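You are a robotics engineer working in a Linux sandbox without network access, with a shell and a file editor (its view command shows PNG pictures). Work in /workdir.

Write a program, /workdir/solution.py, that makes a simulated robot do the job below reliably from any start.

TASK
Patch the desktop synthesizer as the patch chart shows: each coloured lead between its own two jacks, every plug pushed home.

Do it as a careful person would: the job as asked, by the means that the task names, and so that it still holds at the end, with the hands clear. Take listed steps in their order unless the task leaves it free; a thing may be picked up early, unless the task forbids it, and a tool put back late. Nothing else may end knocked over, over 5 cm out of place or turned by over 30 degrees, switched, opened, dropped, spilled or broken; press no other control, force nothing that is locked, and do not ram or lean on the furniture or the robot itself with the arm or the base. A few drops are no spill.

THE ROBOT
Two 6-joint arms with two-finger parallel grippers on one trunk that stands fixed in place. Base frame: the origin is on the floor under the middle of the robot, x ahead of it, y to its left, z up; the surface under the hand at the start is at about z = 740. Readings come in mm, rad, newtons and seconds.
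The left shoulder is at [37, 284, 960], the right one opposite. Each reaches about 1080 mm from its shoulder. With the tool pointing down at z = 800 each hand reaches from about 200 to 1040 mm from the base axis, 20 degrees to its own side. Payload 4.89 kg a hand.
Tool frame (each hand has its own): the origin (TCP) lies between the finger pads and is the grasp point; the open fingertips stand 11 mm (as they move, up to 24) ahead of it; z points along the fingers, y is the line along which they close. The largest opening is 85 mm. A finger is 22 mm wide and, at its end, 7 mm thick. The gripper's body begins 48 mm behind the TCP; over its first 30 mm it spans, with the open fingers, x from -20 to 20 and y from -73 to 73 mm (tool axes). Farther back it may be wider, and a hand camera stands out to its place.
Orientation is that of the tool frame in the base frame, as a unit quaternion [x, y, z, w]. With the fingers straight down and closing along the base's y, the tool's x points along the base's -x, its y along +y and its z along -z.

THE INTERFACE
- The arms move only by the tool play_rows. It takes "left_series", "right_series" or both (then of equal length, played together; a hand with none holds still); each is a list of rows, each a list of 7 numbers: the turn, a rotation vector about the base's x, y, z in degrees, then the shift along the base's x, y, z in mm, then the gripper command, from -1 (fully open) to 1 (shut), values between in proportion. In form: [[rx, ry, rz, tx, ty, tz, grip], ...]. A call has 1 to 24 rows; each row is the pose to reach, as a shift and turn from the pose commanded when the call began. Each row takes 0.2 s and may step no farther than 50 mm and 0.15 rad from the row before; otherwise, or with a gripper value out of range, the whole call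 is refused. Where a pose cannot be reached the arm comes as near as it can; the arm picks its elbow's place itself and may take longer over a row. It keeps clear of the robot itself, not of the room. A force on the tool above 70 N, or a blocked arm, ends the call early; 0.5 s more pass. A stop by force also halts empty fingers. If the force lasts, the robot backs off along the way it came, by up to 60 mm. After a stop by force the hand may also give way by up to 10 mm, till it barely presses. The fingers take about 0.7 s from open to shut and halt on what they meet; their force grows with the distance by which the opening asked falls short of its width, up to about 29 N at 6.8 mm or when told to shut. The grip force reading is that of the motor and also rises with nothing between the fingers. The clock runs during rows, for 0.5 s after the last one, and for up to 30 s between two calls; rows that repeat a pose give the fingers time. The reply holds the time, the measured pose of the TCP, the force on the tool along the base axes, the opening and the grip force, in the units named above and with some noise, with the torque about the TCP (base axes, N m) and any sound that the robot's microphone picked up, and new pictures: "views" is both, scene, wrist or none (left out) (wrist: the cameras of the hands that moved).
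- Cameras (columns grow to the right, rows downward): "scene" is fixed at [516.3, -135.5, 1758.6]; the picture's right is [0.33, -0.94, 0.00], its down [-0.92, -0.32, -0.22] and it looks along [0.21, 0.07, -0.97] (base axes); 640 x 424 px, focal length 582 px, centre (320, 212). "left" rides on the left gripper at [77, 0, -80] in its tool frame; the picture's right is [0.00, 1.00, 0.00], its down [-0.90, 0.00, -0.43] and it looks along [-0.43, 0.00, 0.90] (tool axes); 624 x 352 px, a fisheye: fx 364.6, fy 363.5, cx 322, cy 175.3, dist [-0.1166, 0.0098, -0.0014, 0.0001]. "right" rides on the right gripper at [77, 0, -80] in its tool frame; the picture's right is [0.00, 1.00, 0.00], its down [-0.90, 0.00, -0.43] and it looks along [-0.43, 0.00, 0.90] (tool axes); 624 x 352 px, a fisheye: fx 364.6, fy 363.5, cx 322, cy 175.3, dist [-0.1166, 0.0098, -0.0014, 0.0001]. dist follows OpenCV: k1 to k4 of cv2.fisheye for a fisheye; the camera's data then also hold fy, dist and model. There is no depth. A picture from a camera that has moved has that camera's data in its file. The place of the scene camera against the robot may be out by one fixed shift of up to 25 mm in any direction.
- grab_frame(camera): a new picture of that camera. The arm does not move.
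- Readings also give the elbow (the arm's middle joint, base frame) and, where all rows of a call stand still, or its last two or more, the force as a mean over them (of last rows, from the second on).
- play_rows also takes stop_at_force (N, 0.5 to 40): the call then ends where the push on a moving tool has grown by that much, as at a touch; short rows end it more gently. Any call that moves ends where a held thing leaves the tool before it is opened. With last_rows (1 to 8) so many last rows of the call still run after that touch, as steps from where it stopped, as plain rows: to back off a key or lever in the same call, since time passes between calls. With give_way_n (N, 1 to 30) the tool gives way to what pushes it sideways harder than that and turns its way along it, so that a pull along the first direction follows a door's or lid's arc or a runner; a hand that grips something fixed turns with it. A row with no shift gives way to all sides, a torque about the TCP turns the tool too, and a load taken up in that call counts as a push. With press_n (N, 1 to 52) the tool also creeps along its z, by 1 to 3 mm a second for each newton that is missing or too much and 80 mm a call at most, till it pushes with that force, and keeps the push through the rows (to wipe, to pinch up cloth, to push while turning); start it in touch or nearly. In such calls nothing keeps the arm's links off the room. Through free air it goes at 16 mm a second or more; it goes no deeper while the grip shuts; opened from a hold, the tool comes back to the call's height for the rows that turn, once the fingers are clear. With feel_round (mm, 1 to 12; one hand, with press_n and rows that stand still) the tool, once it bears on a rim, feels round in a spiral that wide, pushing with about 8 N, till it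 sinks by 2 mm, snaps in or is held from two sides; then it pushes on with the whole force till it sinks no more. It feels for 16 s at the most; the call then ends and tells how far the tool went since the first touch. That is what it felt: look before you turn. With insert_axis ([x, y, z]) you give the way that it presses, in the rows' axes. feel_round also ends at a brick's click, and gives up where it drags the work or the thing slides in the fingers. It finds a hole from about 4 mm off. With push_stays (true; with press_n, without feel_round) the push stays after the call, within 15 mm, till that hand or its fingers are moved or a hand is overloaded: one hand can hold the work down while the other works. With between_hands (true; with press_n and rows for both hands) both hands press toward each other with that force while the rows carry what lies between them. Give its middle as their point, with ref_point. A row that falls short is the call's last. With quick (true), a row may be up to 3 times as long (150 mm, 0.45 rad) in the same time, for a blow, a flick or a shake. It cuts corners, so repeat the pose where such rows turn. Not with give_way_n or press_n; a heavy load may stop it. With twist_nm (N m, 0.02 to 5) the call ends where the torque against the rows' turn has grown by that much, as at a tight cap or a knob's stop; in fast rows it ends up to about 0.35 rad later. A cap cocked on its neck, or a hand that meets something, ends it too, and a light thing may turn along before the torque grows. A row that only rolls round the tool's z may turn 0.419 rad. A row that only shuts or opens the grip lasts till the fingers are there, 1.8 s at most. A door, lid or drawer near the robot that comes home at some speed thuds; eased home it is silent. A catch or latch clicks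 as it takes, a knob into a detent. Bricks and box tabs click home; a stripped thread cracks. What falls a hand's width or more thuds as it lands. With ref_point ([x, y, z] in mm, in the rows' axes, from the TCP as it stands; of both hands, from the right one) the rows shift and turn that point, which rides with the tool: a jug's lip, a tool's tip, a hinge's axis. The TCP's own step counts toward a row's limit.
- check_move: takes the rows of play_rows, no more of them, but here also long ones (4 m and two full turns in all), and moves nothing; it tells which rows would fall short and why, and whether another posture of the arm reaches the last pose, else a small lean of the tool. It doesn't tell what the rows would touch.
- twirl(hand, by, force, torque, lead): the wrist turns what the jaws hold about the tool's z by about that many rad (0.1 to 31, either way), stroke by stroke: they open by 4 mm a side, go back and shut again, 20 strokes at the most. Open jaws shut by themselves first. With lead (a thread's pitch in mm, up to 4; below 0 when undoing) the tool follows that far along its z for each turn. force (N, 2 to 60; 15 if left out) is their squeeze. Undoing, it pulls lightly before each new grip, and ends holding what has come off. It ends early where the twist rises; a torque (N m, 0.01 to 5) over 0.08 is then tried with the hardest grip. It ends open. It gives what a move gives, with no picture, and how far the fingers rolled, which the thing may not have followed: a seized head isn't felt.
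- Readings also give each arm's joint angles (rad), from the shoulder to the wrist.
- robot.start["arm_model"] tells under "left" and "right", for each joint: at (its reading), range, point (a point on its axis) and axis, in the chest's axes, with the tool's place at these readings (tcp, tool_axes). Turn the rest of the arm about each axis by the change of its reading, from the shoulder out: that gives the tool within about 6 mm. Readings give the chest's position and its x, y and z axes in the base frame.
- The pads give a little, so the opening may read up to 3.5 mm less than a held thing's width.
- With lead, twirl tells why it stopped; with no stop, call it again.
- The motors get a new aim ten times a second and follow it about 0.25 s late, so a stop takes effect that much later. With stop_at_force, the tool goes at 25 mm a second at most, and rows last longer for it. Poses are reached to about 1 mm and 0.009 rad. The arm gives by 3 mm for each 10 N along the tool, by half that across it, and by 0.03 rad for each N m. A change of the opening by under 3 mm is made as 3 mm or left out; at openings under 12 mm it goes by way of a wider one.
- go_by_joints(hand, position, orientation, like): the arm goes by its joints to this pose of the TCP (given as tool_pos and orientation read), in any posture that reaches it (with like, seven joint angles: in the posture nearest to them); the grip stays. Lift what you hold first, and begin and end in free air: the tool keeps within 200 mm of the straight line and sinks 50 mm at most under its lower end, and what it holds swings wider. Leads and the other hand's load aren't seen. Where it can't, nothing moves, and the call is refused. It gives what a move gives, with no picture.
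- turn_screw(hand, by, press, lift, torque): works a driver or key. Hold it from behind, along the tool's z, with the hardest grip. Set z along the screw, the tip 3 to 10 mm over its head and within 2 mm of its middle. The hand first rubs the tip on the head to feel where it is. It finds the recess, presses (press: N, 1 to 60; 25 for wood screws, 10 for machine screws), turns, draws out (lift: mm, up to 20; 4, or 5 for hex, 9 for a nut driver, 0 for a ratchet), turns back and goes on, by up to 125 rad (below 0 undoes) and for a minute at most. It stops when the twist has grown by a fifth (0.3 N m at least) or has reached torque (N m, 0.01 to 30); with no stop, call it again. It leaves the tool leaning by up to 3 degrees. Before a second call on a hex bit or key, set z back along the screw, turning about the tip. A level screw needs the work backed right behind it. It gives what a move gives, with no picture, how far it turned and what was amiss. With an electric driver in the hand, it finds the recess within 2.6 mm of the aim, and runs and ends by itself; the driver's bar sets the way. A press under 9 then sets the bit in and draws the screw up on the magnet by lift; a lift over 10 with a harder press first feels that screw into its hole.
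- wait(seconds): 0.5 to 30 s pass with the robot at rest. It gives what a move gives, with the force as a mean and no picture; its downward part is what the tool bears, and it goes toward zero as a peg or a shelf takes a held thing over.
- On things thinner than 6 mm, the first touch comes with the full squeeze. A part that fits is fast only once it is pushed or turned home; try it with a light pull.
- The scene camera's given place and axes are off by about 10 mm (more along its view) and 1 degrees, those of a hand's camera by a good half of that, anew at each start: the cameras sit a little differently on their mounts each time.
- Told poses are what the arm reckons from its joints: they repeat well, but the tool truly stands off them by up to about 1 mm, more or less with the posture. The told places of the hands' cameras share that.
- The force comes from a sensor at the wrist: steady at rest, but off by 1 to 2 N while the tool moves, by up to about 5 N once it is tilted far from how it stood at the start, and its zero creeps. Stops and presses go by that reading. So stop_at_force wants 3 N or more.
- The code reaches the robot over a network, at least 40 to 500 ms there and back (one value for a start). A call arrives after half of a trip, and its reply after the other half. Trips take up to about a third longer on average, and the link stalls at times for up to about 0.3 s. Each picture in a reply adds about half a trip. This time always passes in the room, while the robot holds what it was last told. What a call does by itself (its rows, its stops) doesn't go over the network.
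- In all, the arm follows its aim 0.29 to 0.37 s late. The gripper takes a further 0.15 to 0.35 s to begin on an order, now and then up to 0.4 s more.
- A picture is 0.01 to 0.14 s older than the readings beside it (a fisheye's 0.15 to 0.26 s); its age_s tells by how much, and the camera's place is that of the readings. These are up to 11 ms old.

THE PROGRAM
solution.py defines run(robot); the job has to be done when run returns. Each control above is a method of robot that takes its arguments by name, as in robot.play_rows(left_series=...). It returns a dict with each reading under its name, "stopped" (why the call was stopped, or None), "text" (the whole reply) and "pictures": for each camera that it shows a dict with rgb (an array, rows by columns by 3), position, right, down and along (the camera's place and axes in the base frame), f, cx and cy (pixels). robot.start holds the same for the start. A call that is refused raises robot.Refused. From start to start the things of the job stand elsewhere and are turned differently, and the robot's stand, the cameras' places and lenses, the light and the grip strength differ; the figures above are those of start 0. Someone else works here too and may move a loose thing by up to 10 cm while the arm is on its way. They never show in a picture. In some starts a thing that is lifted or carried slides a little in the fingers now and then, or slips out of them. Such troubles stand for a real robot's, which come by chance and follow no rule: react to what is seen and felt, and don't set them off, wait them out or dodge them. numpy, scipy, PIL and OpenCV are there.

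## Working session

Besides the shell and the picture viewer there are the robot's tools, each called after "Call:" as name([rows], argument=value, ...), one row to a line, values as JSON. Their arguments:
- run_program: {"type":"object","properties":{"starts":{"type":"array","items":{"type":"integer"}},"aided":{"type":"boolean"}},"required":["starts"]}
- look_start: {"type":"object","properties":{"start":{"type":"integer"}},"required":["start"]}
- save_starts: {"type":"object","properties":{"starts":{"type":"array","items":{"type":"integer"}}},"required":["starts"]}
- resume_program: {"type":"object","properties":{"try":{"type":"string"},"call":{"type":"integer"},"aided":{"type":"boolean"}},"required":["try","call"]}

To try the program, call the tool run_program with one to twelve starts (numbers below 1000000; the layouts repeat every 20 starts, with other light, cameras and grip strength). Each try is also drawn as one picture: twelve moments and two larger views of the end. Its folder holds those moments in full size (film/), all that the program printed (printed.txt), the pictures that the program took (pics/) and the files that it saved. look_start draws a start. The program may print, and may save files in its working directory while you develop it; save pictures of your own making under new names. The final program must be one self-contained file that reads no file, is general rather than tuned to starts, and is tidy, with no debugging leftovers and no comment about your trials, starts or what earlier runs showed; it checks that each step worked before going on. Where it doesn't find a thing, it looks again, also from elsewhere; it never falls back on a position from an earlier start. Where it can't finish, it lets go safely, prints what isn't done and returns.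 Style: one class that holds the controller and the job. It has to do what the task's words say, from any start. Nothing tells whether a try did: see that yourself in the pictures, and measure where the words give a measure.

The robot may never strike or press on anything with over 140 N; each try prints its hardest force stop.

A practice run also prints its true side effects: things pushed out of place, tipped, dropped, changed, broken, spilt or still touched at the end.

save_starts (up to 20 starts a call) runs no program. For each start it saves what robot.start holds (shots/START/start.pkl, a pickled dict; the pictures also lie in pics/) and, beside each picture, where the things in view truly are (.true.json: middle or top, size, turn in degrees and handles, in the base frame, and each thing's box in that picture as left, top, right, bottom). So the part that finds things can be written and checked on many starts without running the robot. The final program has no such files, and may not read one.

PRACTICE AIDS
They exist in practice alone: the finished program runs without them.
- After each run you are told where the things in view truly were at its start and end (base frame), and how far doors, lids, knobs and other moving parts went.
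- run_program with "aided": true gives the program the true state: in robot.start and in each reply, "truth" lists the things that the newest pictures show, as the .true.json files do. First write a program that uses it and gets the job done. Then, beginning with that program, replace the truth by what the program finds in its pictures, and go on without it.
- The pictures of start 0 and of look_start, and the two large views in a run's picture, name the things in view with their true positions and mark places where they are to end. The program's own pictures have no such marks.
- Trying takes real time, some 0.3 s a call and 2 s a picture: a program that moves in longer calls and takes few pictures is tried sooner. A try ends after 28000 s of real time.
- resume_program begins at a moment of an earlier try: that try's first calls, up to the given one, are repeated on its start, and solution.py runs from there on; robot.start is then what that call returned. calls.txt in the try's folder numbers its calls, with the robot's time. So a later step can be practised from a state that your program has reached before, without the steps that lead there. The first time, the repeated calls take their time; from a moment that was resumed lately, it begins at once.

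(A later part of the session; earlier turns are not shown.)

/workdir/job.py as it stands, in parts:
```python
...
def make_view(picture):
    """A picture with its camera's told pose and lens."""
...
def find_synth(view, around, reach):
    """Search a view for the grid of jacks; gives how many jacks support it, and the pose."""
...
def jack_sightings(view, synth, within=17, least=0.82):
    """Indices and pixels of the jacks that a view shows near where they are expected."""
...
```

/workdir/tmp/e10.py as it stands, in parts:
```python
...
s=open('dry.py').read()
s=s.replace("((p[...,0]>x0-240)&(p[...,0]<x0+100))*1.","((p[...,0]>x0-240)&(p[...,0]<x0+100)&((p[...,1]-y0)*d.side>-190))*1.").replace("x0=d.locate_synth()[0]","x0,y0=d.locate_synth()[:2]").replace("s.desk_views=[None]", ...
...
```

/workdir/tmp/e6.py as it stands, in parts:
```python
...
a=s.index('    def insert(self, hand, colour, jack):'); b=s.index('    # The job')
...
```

View /workdir/runs/032_start126/film.png

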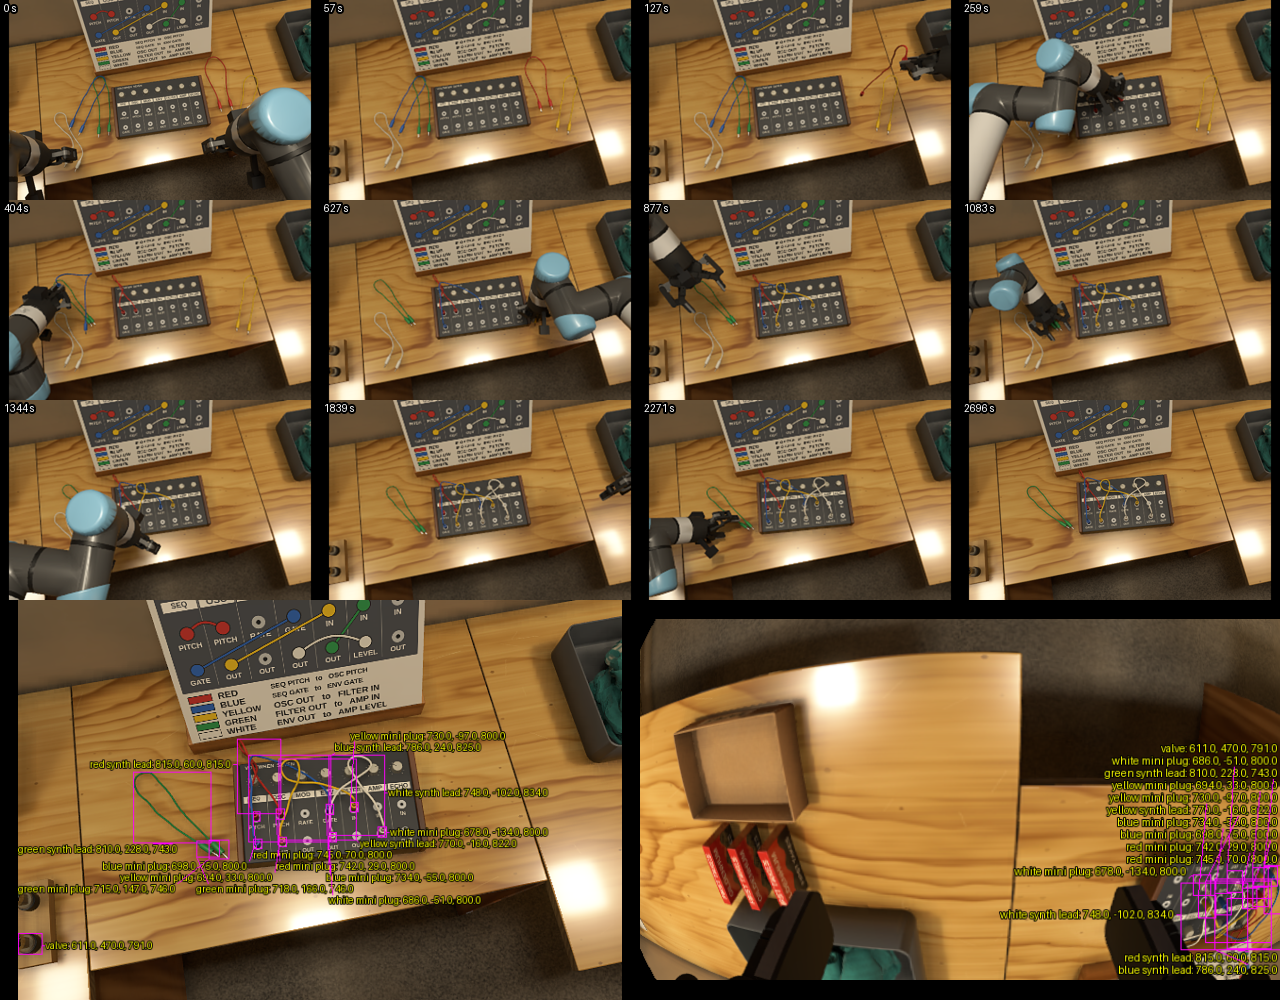

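```bash
cd /workdir && cat > t32.py <<'E'
import cv2,numpy as np,sys,glob
d='runs/'+sys.argv[1]; ims=[]
for n in sys.argv[2:]:
    im=cv2.imread(glob.glob(f'{d}/pics/{int(n):03d}_*.png')[0]); cv2.putText(im,n,(5,20),0,0.6,(0,255,255),2); ims.append(im[:352,:624])
ims+=[ims[0]*0]*(-len(ims)%3)
cv2.imwrite('tmp/a.png',np.vstack([np.hstack(ims[i:i+3]) for i in range(0,len(ims),3)]))
E
python3 t32.py 032_start126 344 375 392 412 447 478 500 676 696 719 763 918
```

```text
(no output)
```

View /workdir/tmp/a.png

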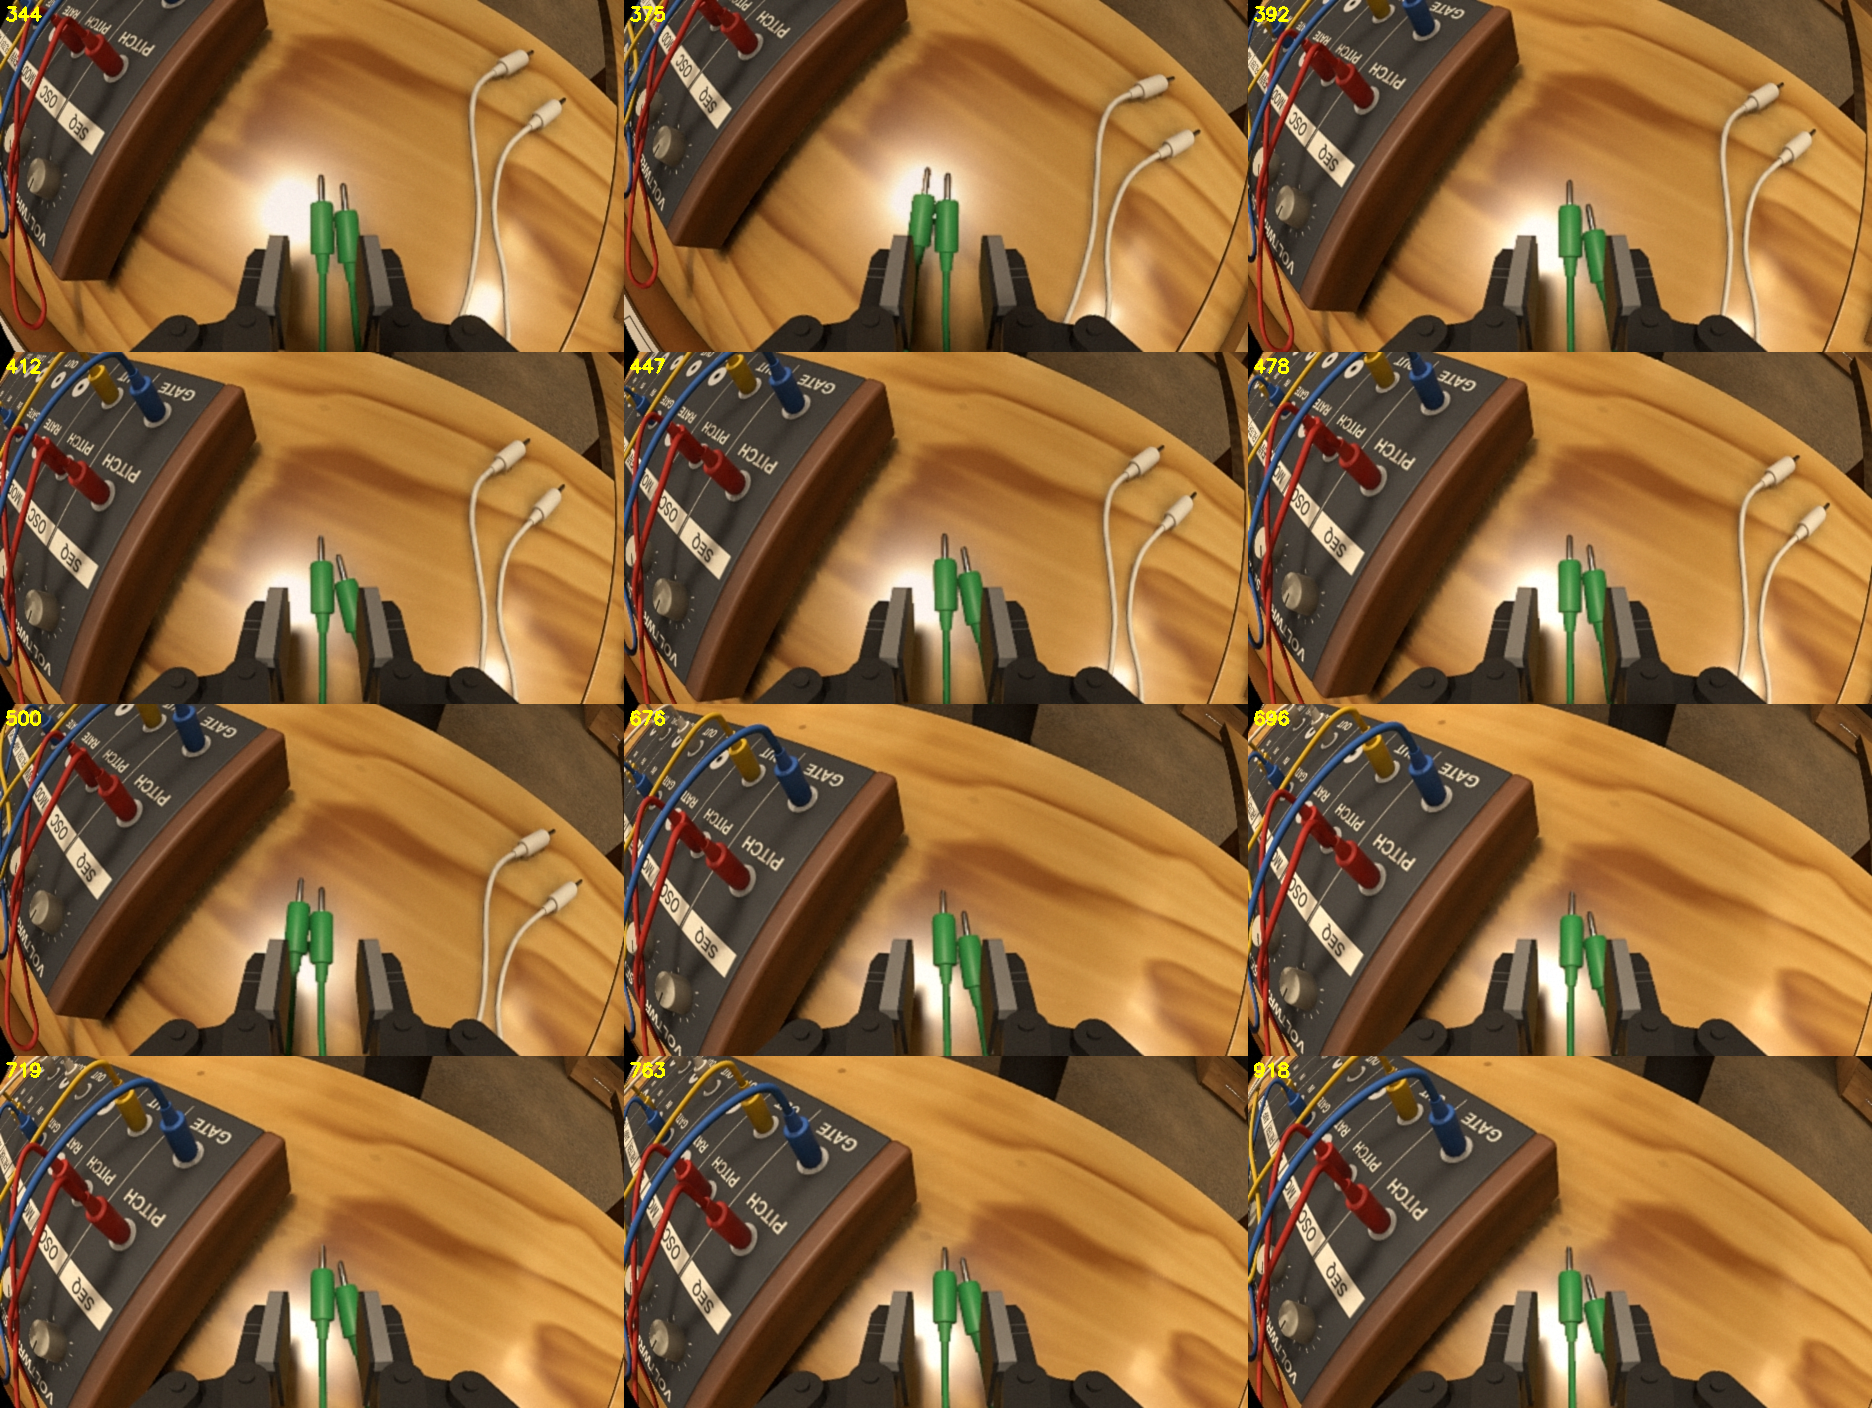

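```bash
cd /workdir && ls runs/032_start115/pics/*.png | xargs -n1 basename | head -75 | tr '\n' ' '; python3 t32.py 032_start115 $(ls runs/032_start115/pics/*.png | xargs -n1 basename | sed -n 4,15p | cut -c1-3)
```

```text
000_left.png 000_right.png 000_scene.png 002_left.png 003_left.png 005_left.png 006_left.png 008_left.png 009_left.png 011_left.png 012_left.png 014_left.png 015_left.png 017_left.png 018_left.png 020_left.png 021_left.png 023_left.png 024_left.png 026_left.png 029_right.png 030_right.png 032_right.png 033_right.png 035_right.png 036_right.png 038_right.png 041_left.png 042_left.png 044_left.png 047_right.png 048_right.png 049_right.png 051_right.png 052_right.png 054_right.png 076_right.png 102_right.png 103_right.png 104_right.png 108_left.png 109_left.png 110_left.png 114_right.png 115_right.png 116_right.png 120_left.png 121_left.png 122_left.png 126_right.png 127_right.png 128_right.png 129_right.png 133_left.png 136_right.png 137_right.png 139_right.png 142_left.png 143_left.png 145_left.png 148_right.png 149_right.png 150_right.png 154_left.png 155_left.png 156_left.png 157_left.png 159_left.png 160_left.png 161_left.png 162_left.png 163_left.png 164_left.png 166_left.png 167_left.png xargs: basename: terminated by signal 13
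```

View /workdir/tmp/a.png

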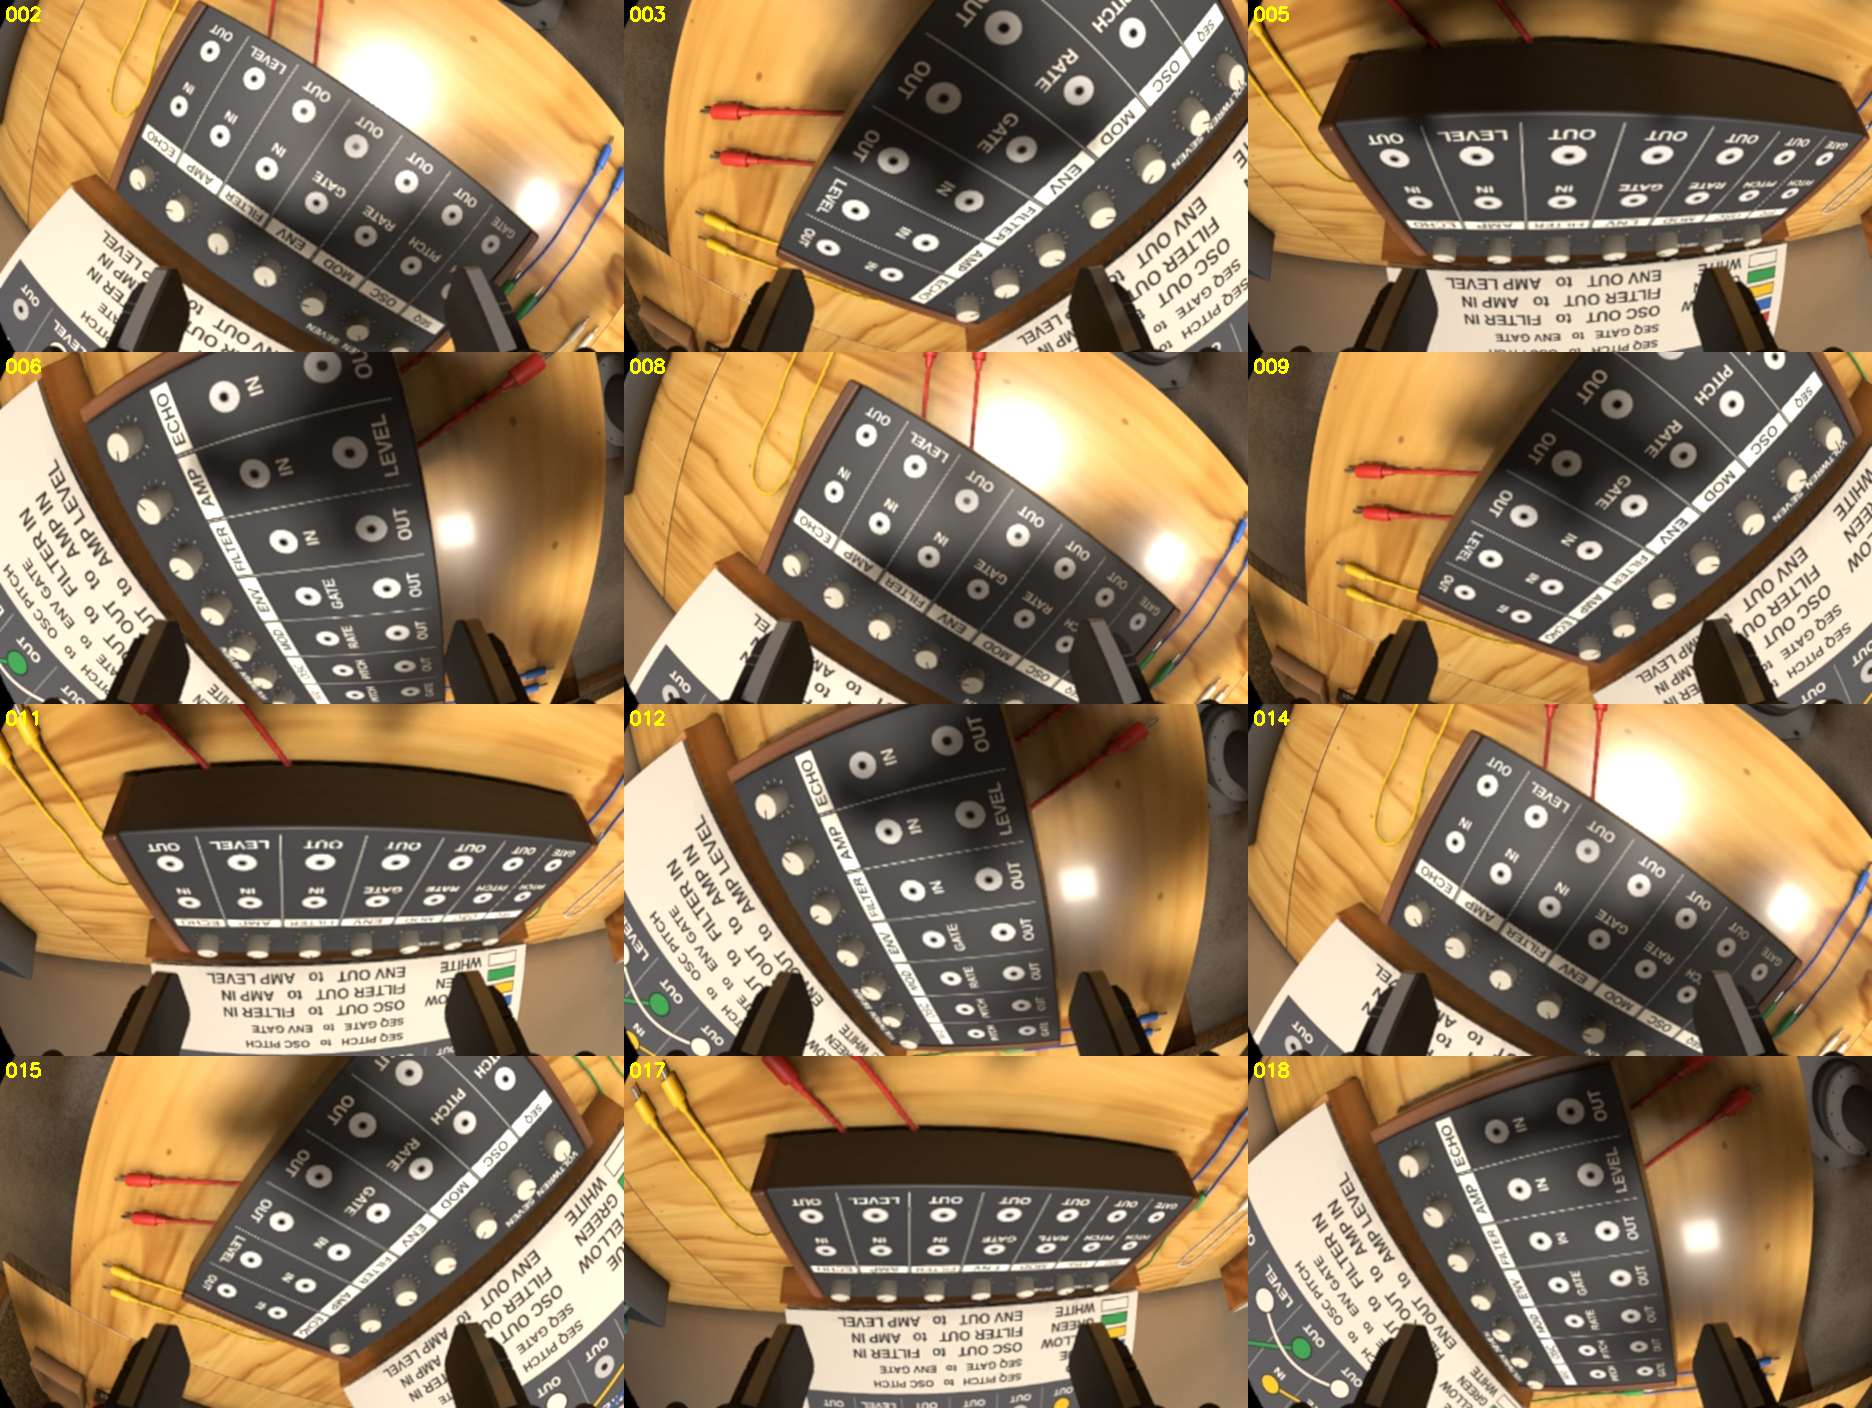

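```bash
cd /workdir && cat > t33.py <<'E'
from job import *
import json,glob,sys
from PIL import Image
np.set_printoptions(precision=1,suppress=True,linewidth=200)
def load(p):
    j=json.load(open(p[:-4]+'.json')); j['rgb']=np.array(Image.open(p).convert('RGB')); return make_view(j)
if __name__=='__main__':
  for d in sys.argv[1:]:
    P=sorted(glob.glob('runs/'+d+'/pics/*.png'))
    around=np.array([720.0,0.0,790])
    R=[find_synth(load(p),around,(300,500)) for p in P[:3]]
    synth=max(R,key=lambda s:s[0])[1]
    print(d,R)
    for p in P[3:20]:
        v=load(p); f=find_synth(v,synth[:3],(200,300))
        print(p[-13:],f,len(jack_sightings(v,synth,12)[0]),len(jack_sightings(v,f[1],12)[0]) if f[1] is not None else None)
E
python3 t33.py 032_start115
```

```text
032_start115 [(np.float64(17.5), array([ 746.9, -158. ,  790. ,   -2.3])), (np.float64(17.5), array([ 734.4, -148.5,  790. ,   -2.5])), (np.float64(17.5), array([ 749.4, -152.4,  790. ,   -2.1]))]
/002_left.png (np.float64(15.0), array([ 741.3, -187.9,  790. ,   -2.3])) 5 12
/003_left.png (np.float64(11.5), array([ 737.4, -197.8,  790. ,   -2.5])) 6 9
/005_left.png (0, None) 5 None
/006_left.png (np.float64(13.5), array([ 742.1, -133. ,  790. ,   -2.5])) 1 12
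/008_left.png (np.float64(16.0), array([ 742.8, -143.6,  790. ,   -2.4])) 3 13
/009_left.png (np.float64(12.5), array([ 736.7, -196.3,  790. ,   -2.5])) 7 11
/011_left.png (0, None) 6 None
/012_left.png (np.float64(13.5), array([ 740.1, -179.2,  790. ,   -2.4])) 0 11
/014_left.png (np.float64(15.5), array([ 741.5, -186.3,  790. ,   -2.3])) 4 12
/015_left.png (np.float64(13.5), array([ 737.1, -195.6,  790. ,   -2.5])) 9 12
/017_left.png (np.float64(11.5), array([ 748.1, -139.9,  790. ,   -2.2])) 6 11
/018_left.png (np.float64(15.5), array([ 740.1, -180.8,  790. ,   -2.4])) 0 12
/020_left.png (np.float64(16.5), array([ 742.7, -145.7,  790. ,   -2.3])) 5 13
/021_left.png (np.float64(10.5), array([ 737.2, -201.8,  790. ,   -2.2])) 9 9
/023_left.png (0, None) 5 None
/024_left.png (np.float64(11.5), array([ 742.1, -134.8,  790. ,   -2.5])) 1 11
/026_left.png (np.float64(4.0), array([ 816.7, -148.7,  790. ,   -2. ])) 0 0
```

```bash
cd /workdir && python3 t32.py 032_start115 76 102 103 104 108 109 110 154 155 156 157 159 160 161 162
```

```text
(no output)
```

View /workdir/tmp/a.png

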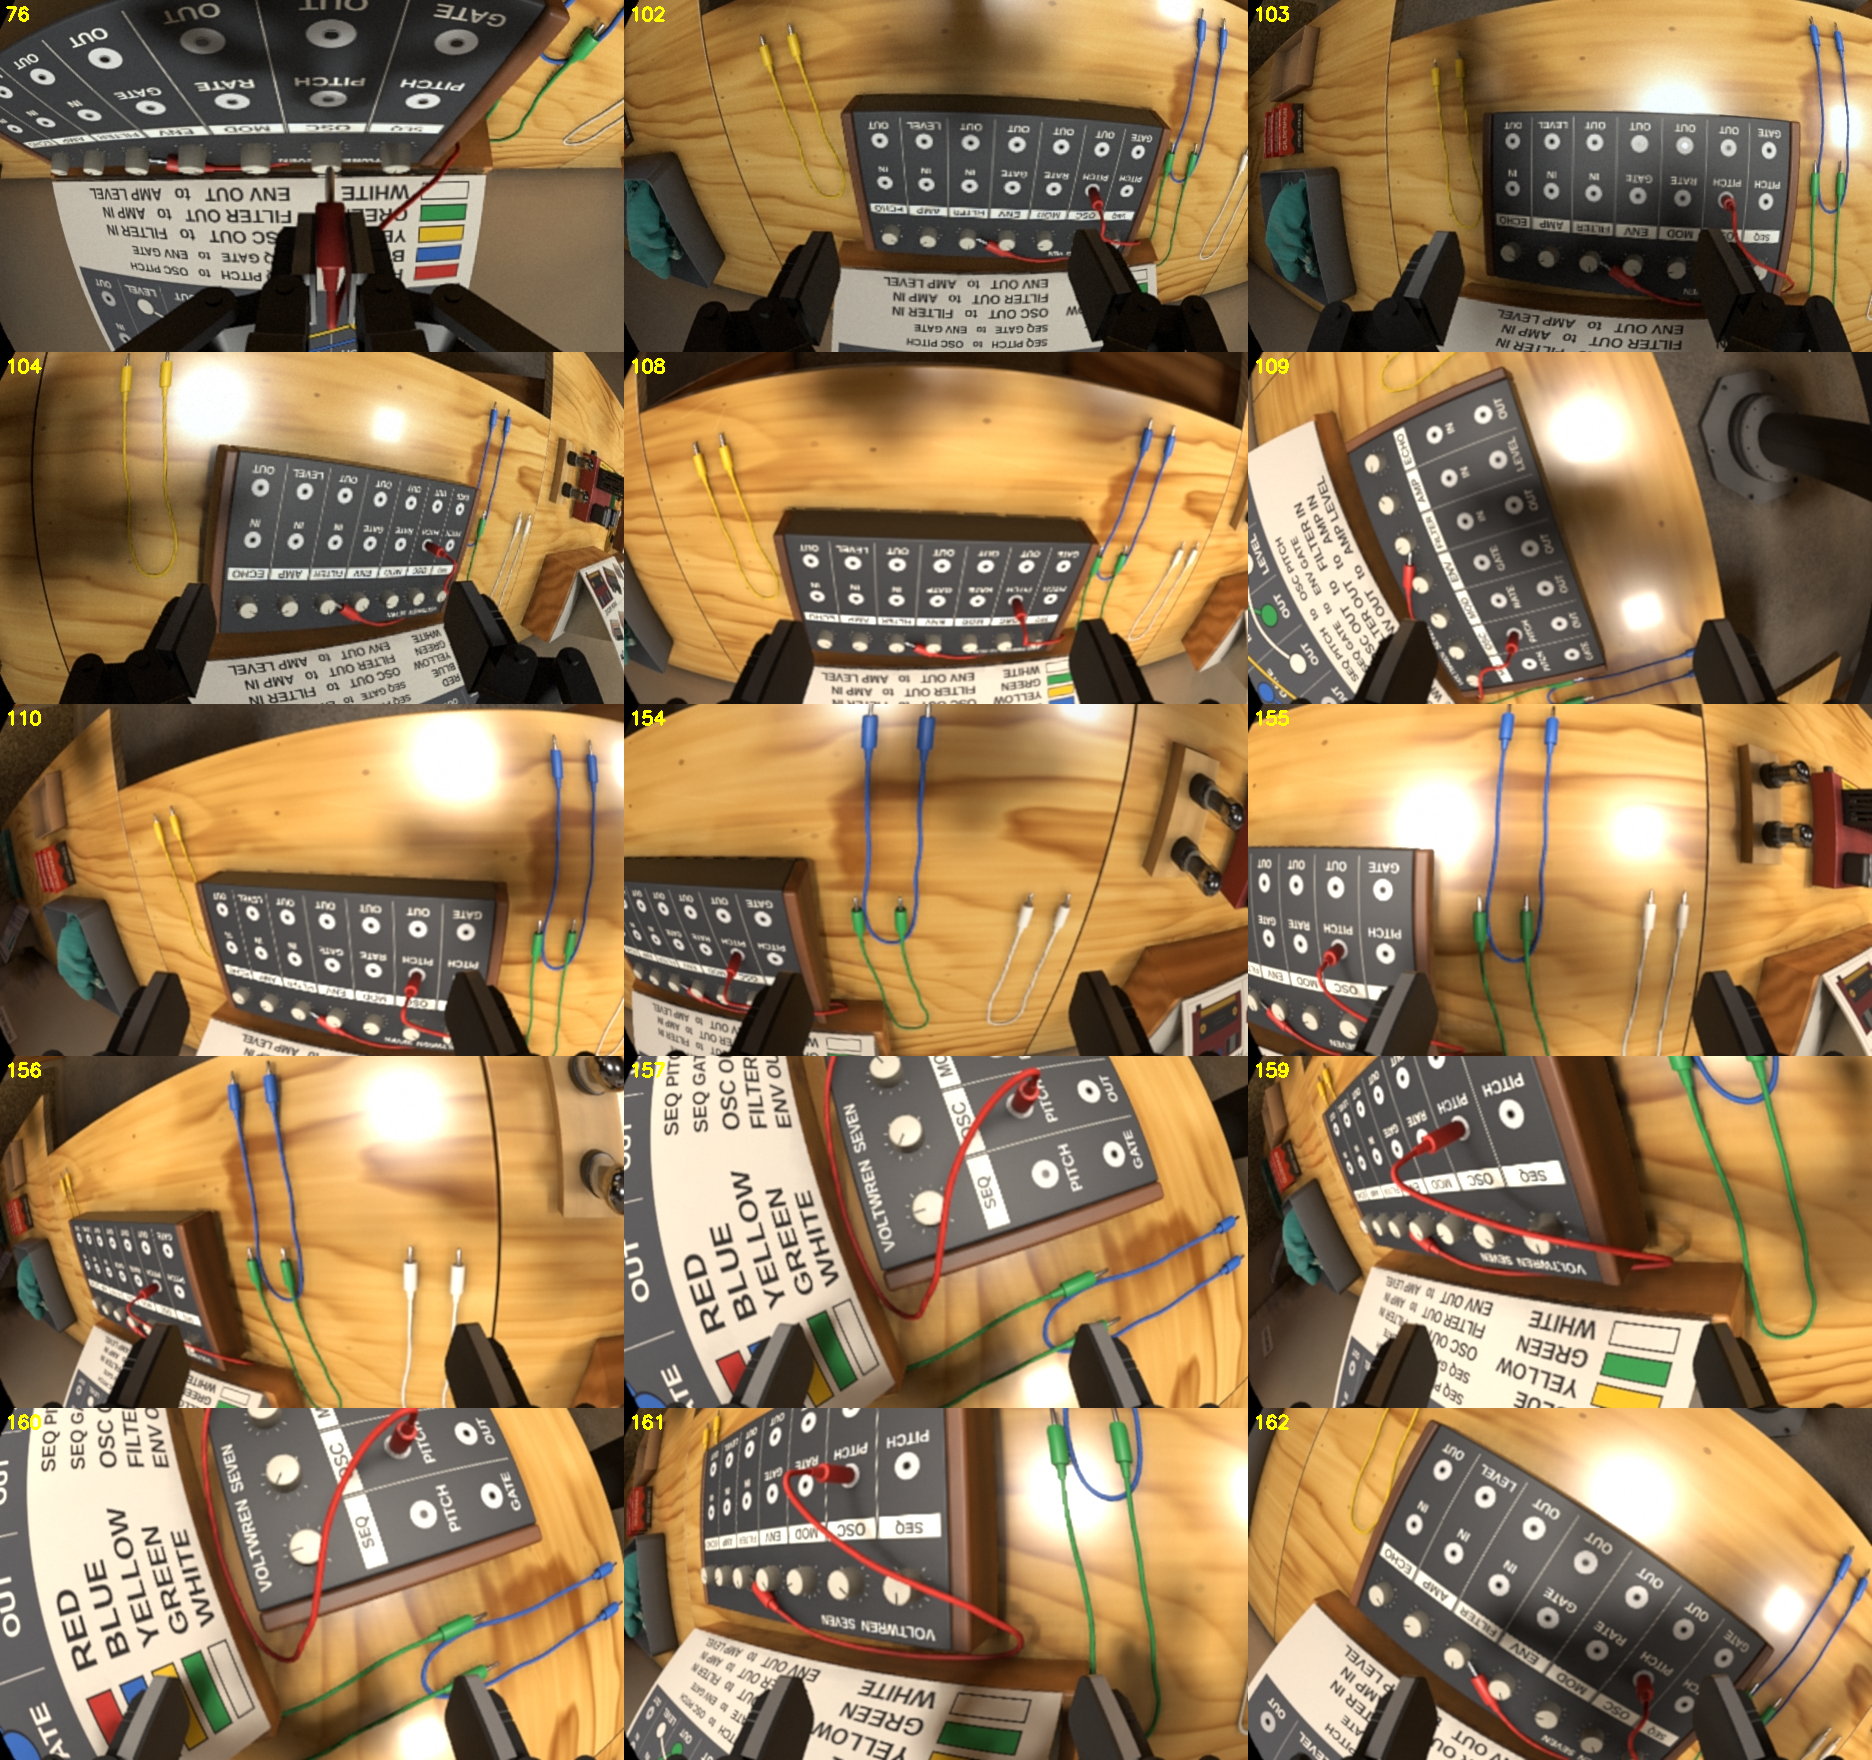

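```bash
cd /workdir && cat > t34.py <<'E'
# list the "last look" pictures (camera low and close to the desk) of a run
import json,glob,sys,numpy as np
for d in sys.argv[1:]:
    out=[]
    for p in sorted(glob.glob('runs/'+d+'/pics/*.json')):
        j=json.load(open(p))
        if j['position'][2]<925 and j['along'][2]<-0.75: out.append(p.split('/')[-1][:3])
    print(d,' '.join(out))
E
python3 t34.py 032_start118 031_start109 032_start129 032_start149 031_start103 032_start123 031_start106
```

```text
032_start118 034 036 037 138 139 150 152 163 164 176 178 180 181 197 276 315 316 318 352 354 398 399 446 448 488 489 491 531
031_start109 034 036 037 147 148 149 263 265 305 306 307 345 346 348 391 393 442 444 488 492 506 508 510 511 538 539 542 557 558 559 560 611 613
032_start129 034 036 037 143 144 145 228 230 232 275 276 277 314 315 316 358 360 411 451 452 455 470 471 473 520 522
032_start149 034 036 037 141 143 145 146 248 253 291 292 293 330 331 332 376 378 430 472 473 475 476 490 491 493 545 547
031_start103 034 035 037 214 215 217 314 315 316 354 355 356 370 372 422 430 432 479 481 520 522 561 564
032_start123 034 036 037 210 211 213 216 340 341 343 381 382 384 428 430 483 486 523 525 537 539 581
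031_start106 034 036 037 139 141 145 195 197 242 243 244 245 283 285 330 332 344 346 394 435 436 438 479
```

```bash
cd /workdir && cat > t32.py <<'E'
import cv2,numpy as np,sys,glob
ims=[]
for n in sys.argv[1:]:
    if '_' in n: d='runs/'+n; continue
    im=cv2.imread(glob.glob(f'{d}/pics/{int(n):03d}_*.png')[0]); cv2.putText(im,d[-3:]+':'+n,(5,20),0,0.6,(0,255,255),2); ims.append(im[:352,:624])
ims+=[ims[0]*0]*(-len(ims)%3)
cv2.imwrite('tmp/a.png',np.vstack([np.hstack(ims[i:i+3]) for i in range(0,len(ims),3)]))
E
python3 t32.py 032_start118 139 152 164 181 197 031_start109 492 511 542 560 032_start129 455 473 032_start149 476 032_start123 525 031_start106 332 346
```

```text
(no output)
```

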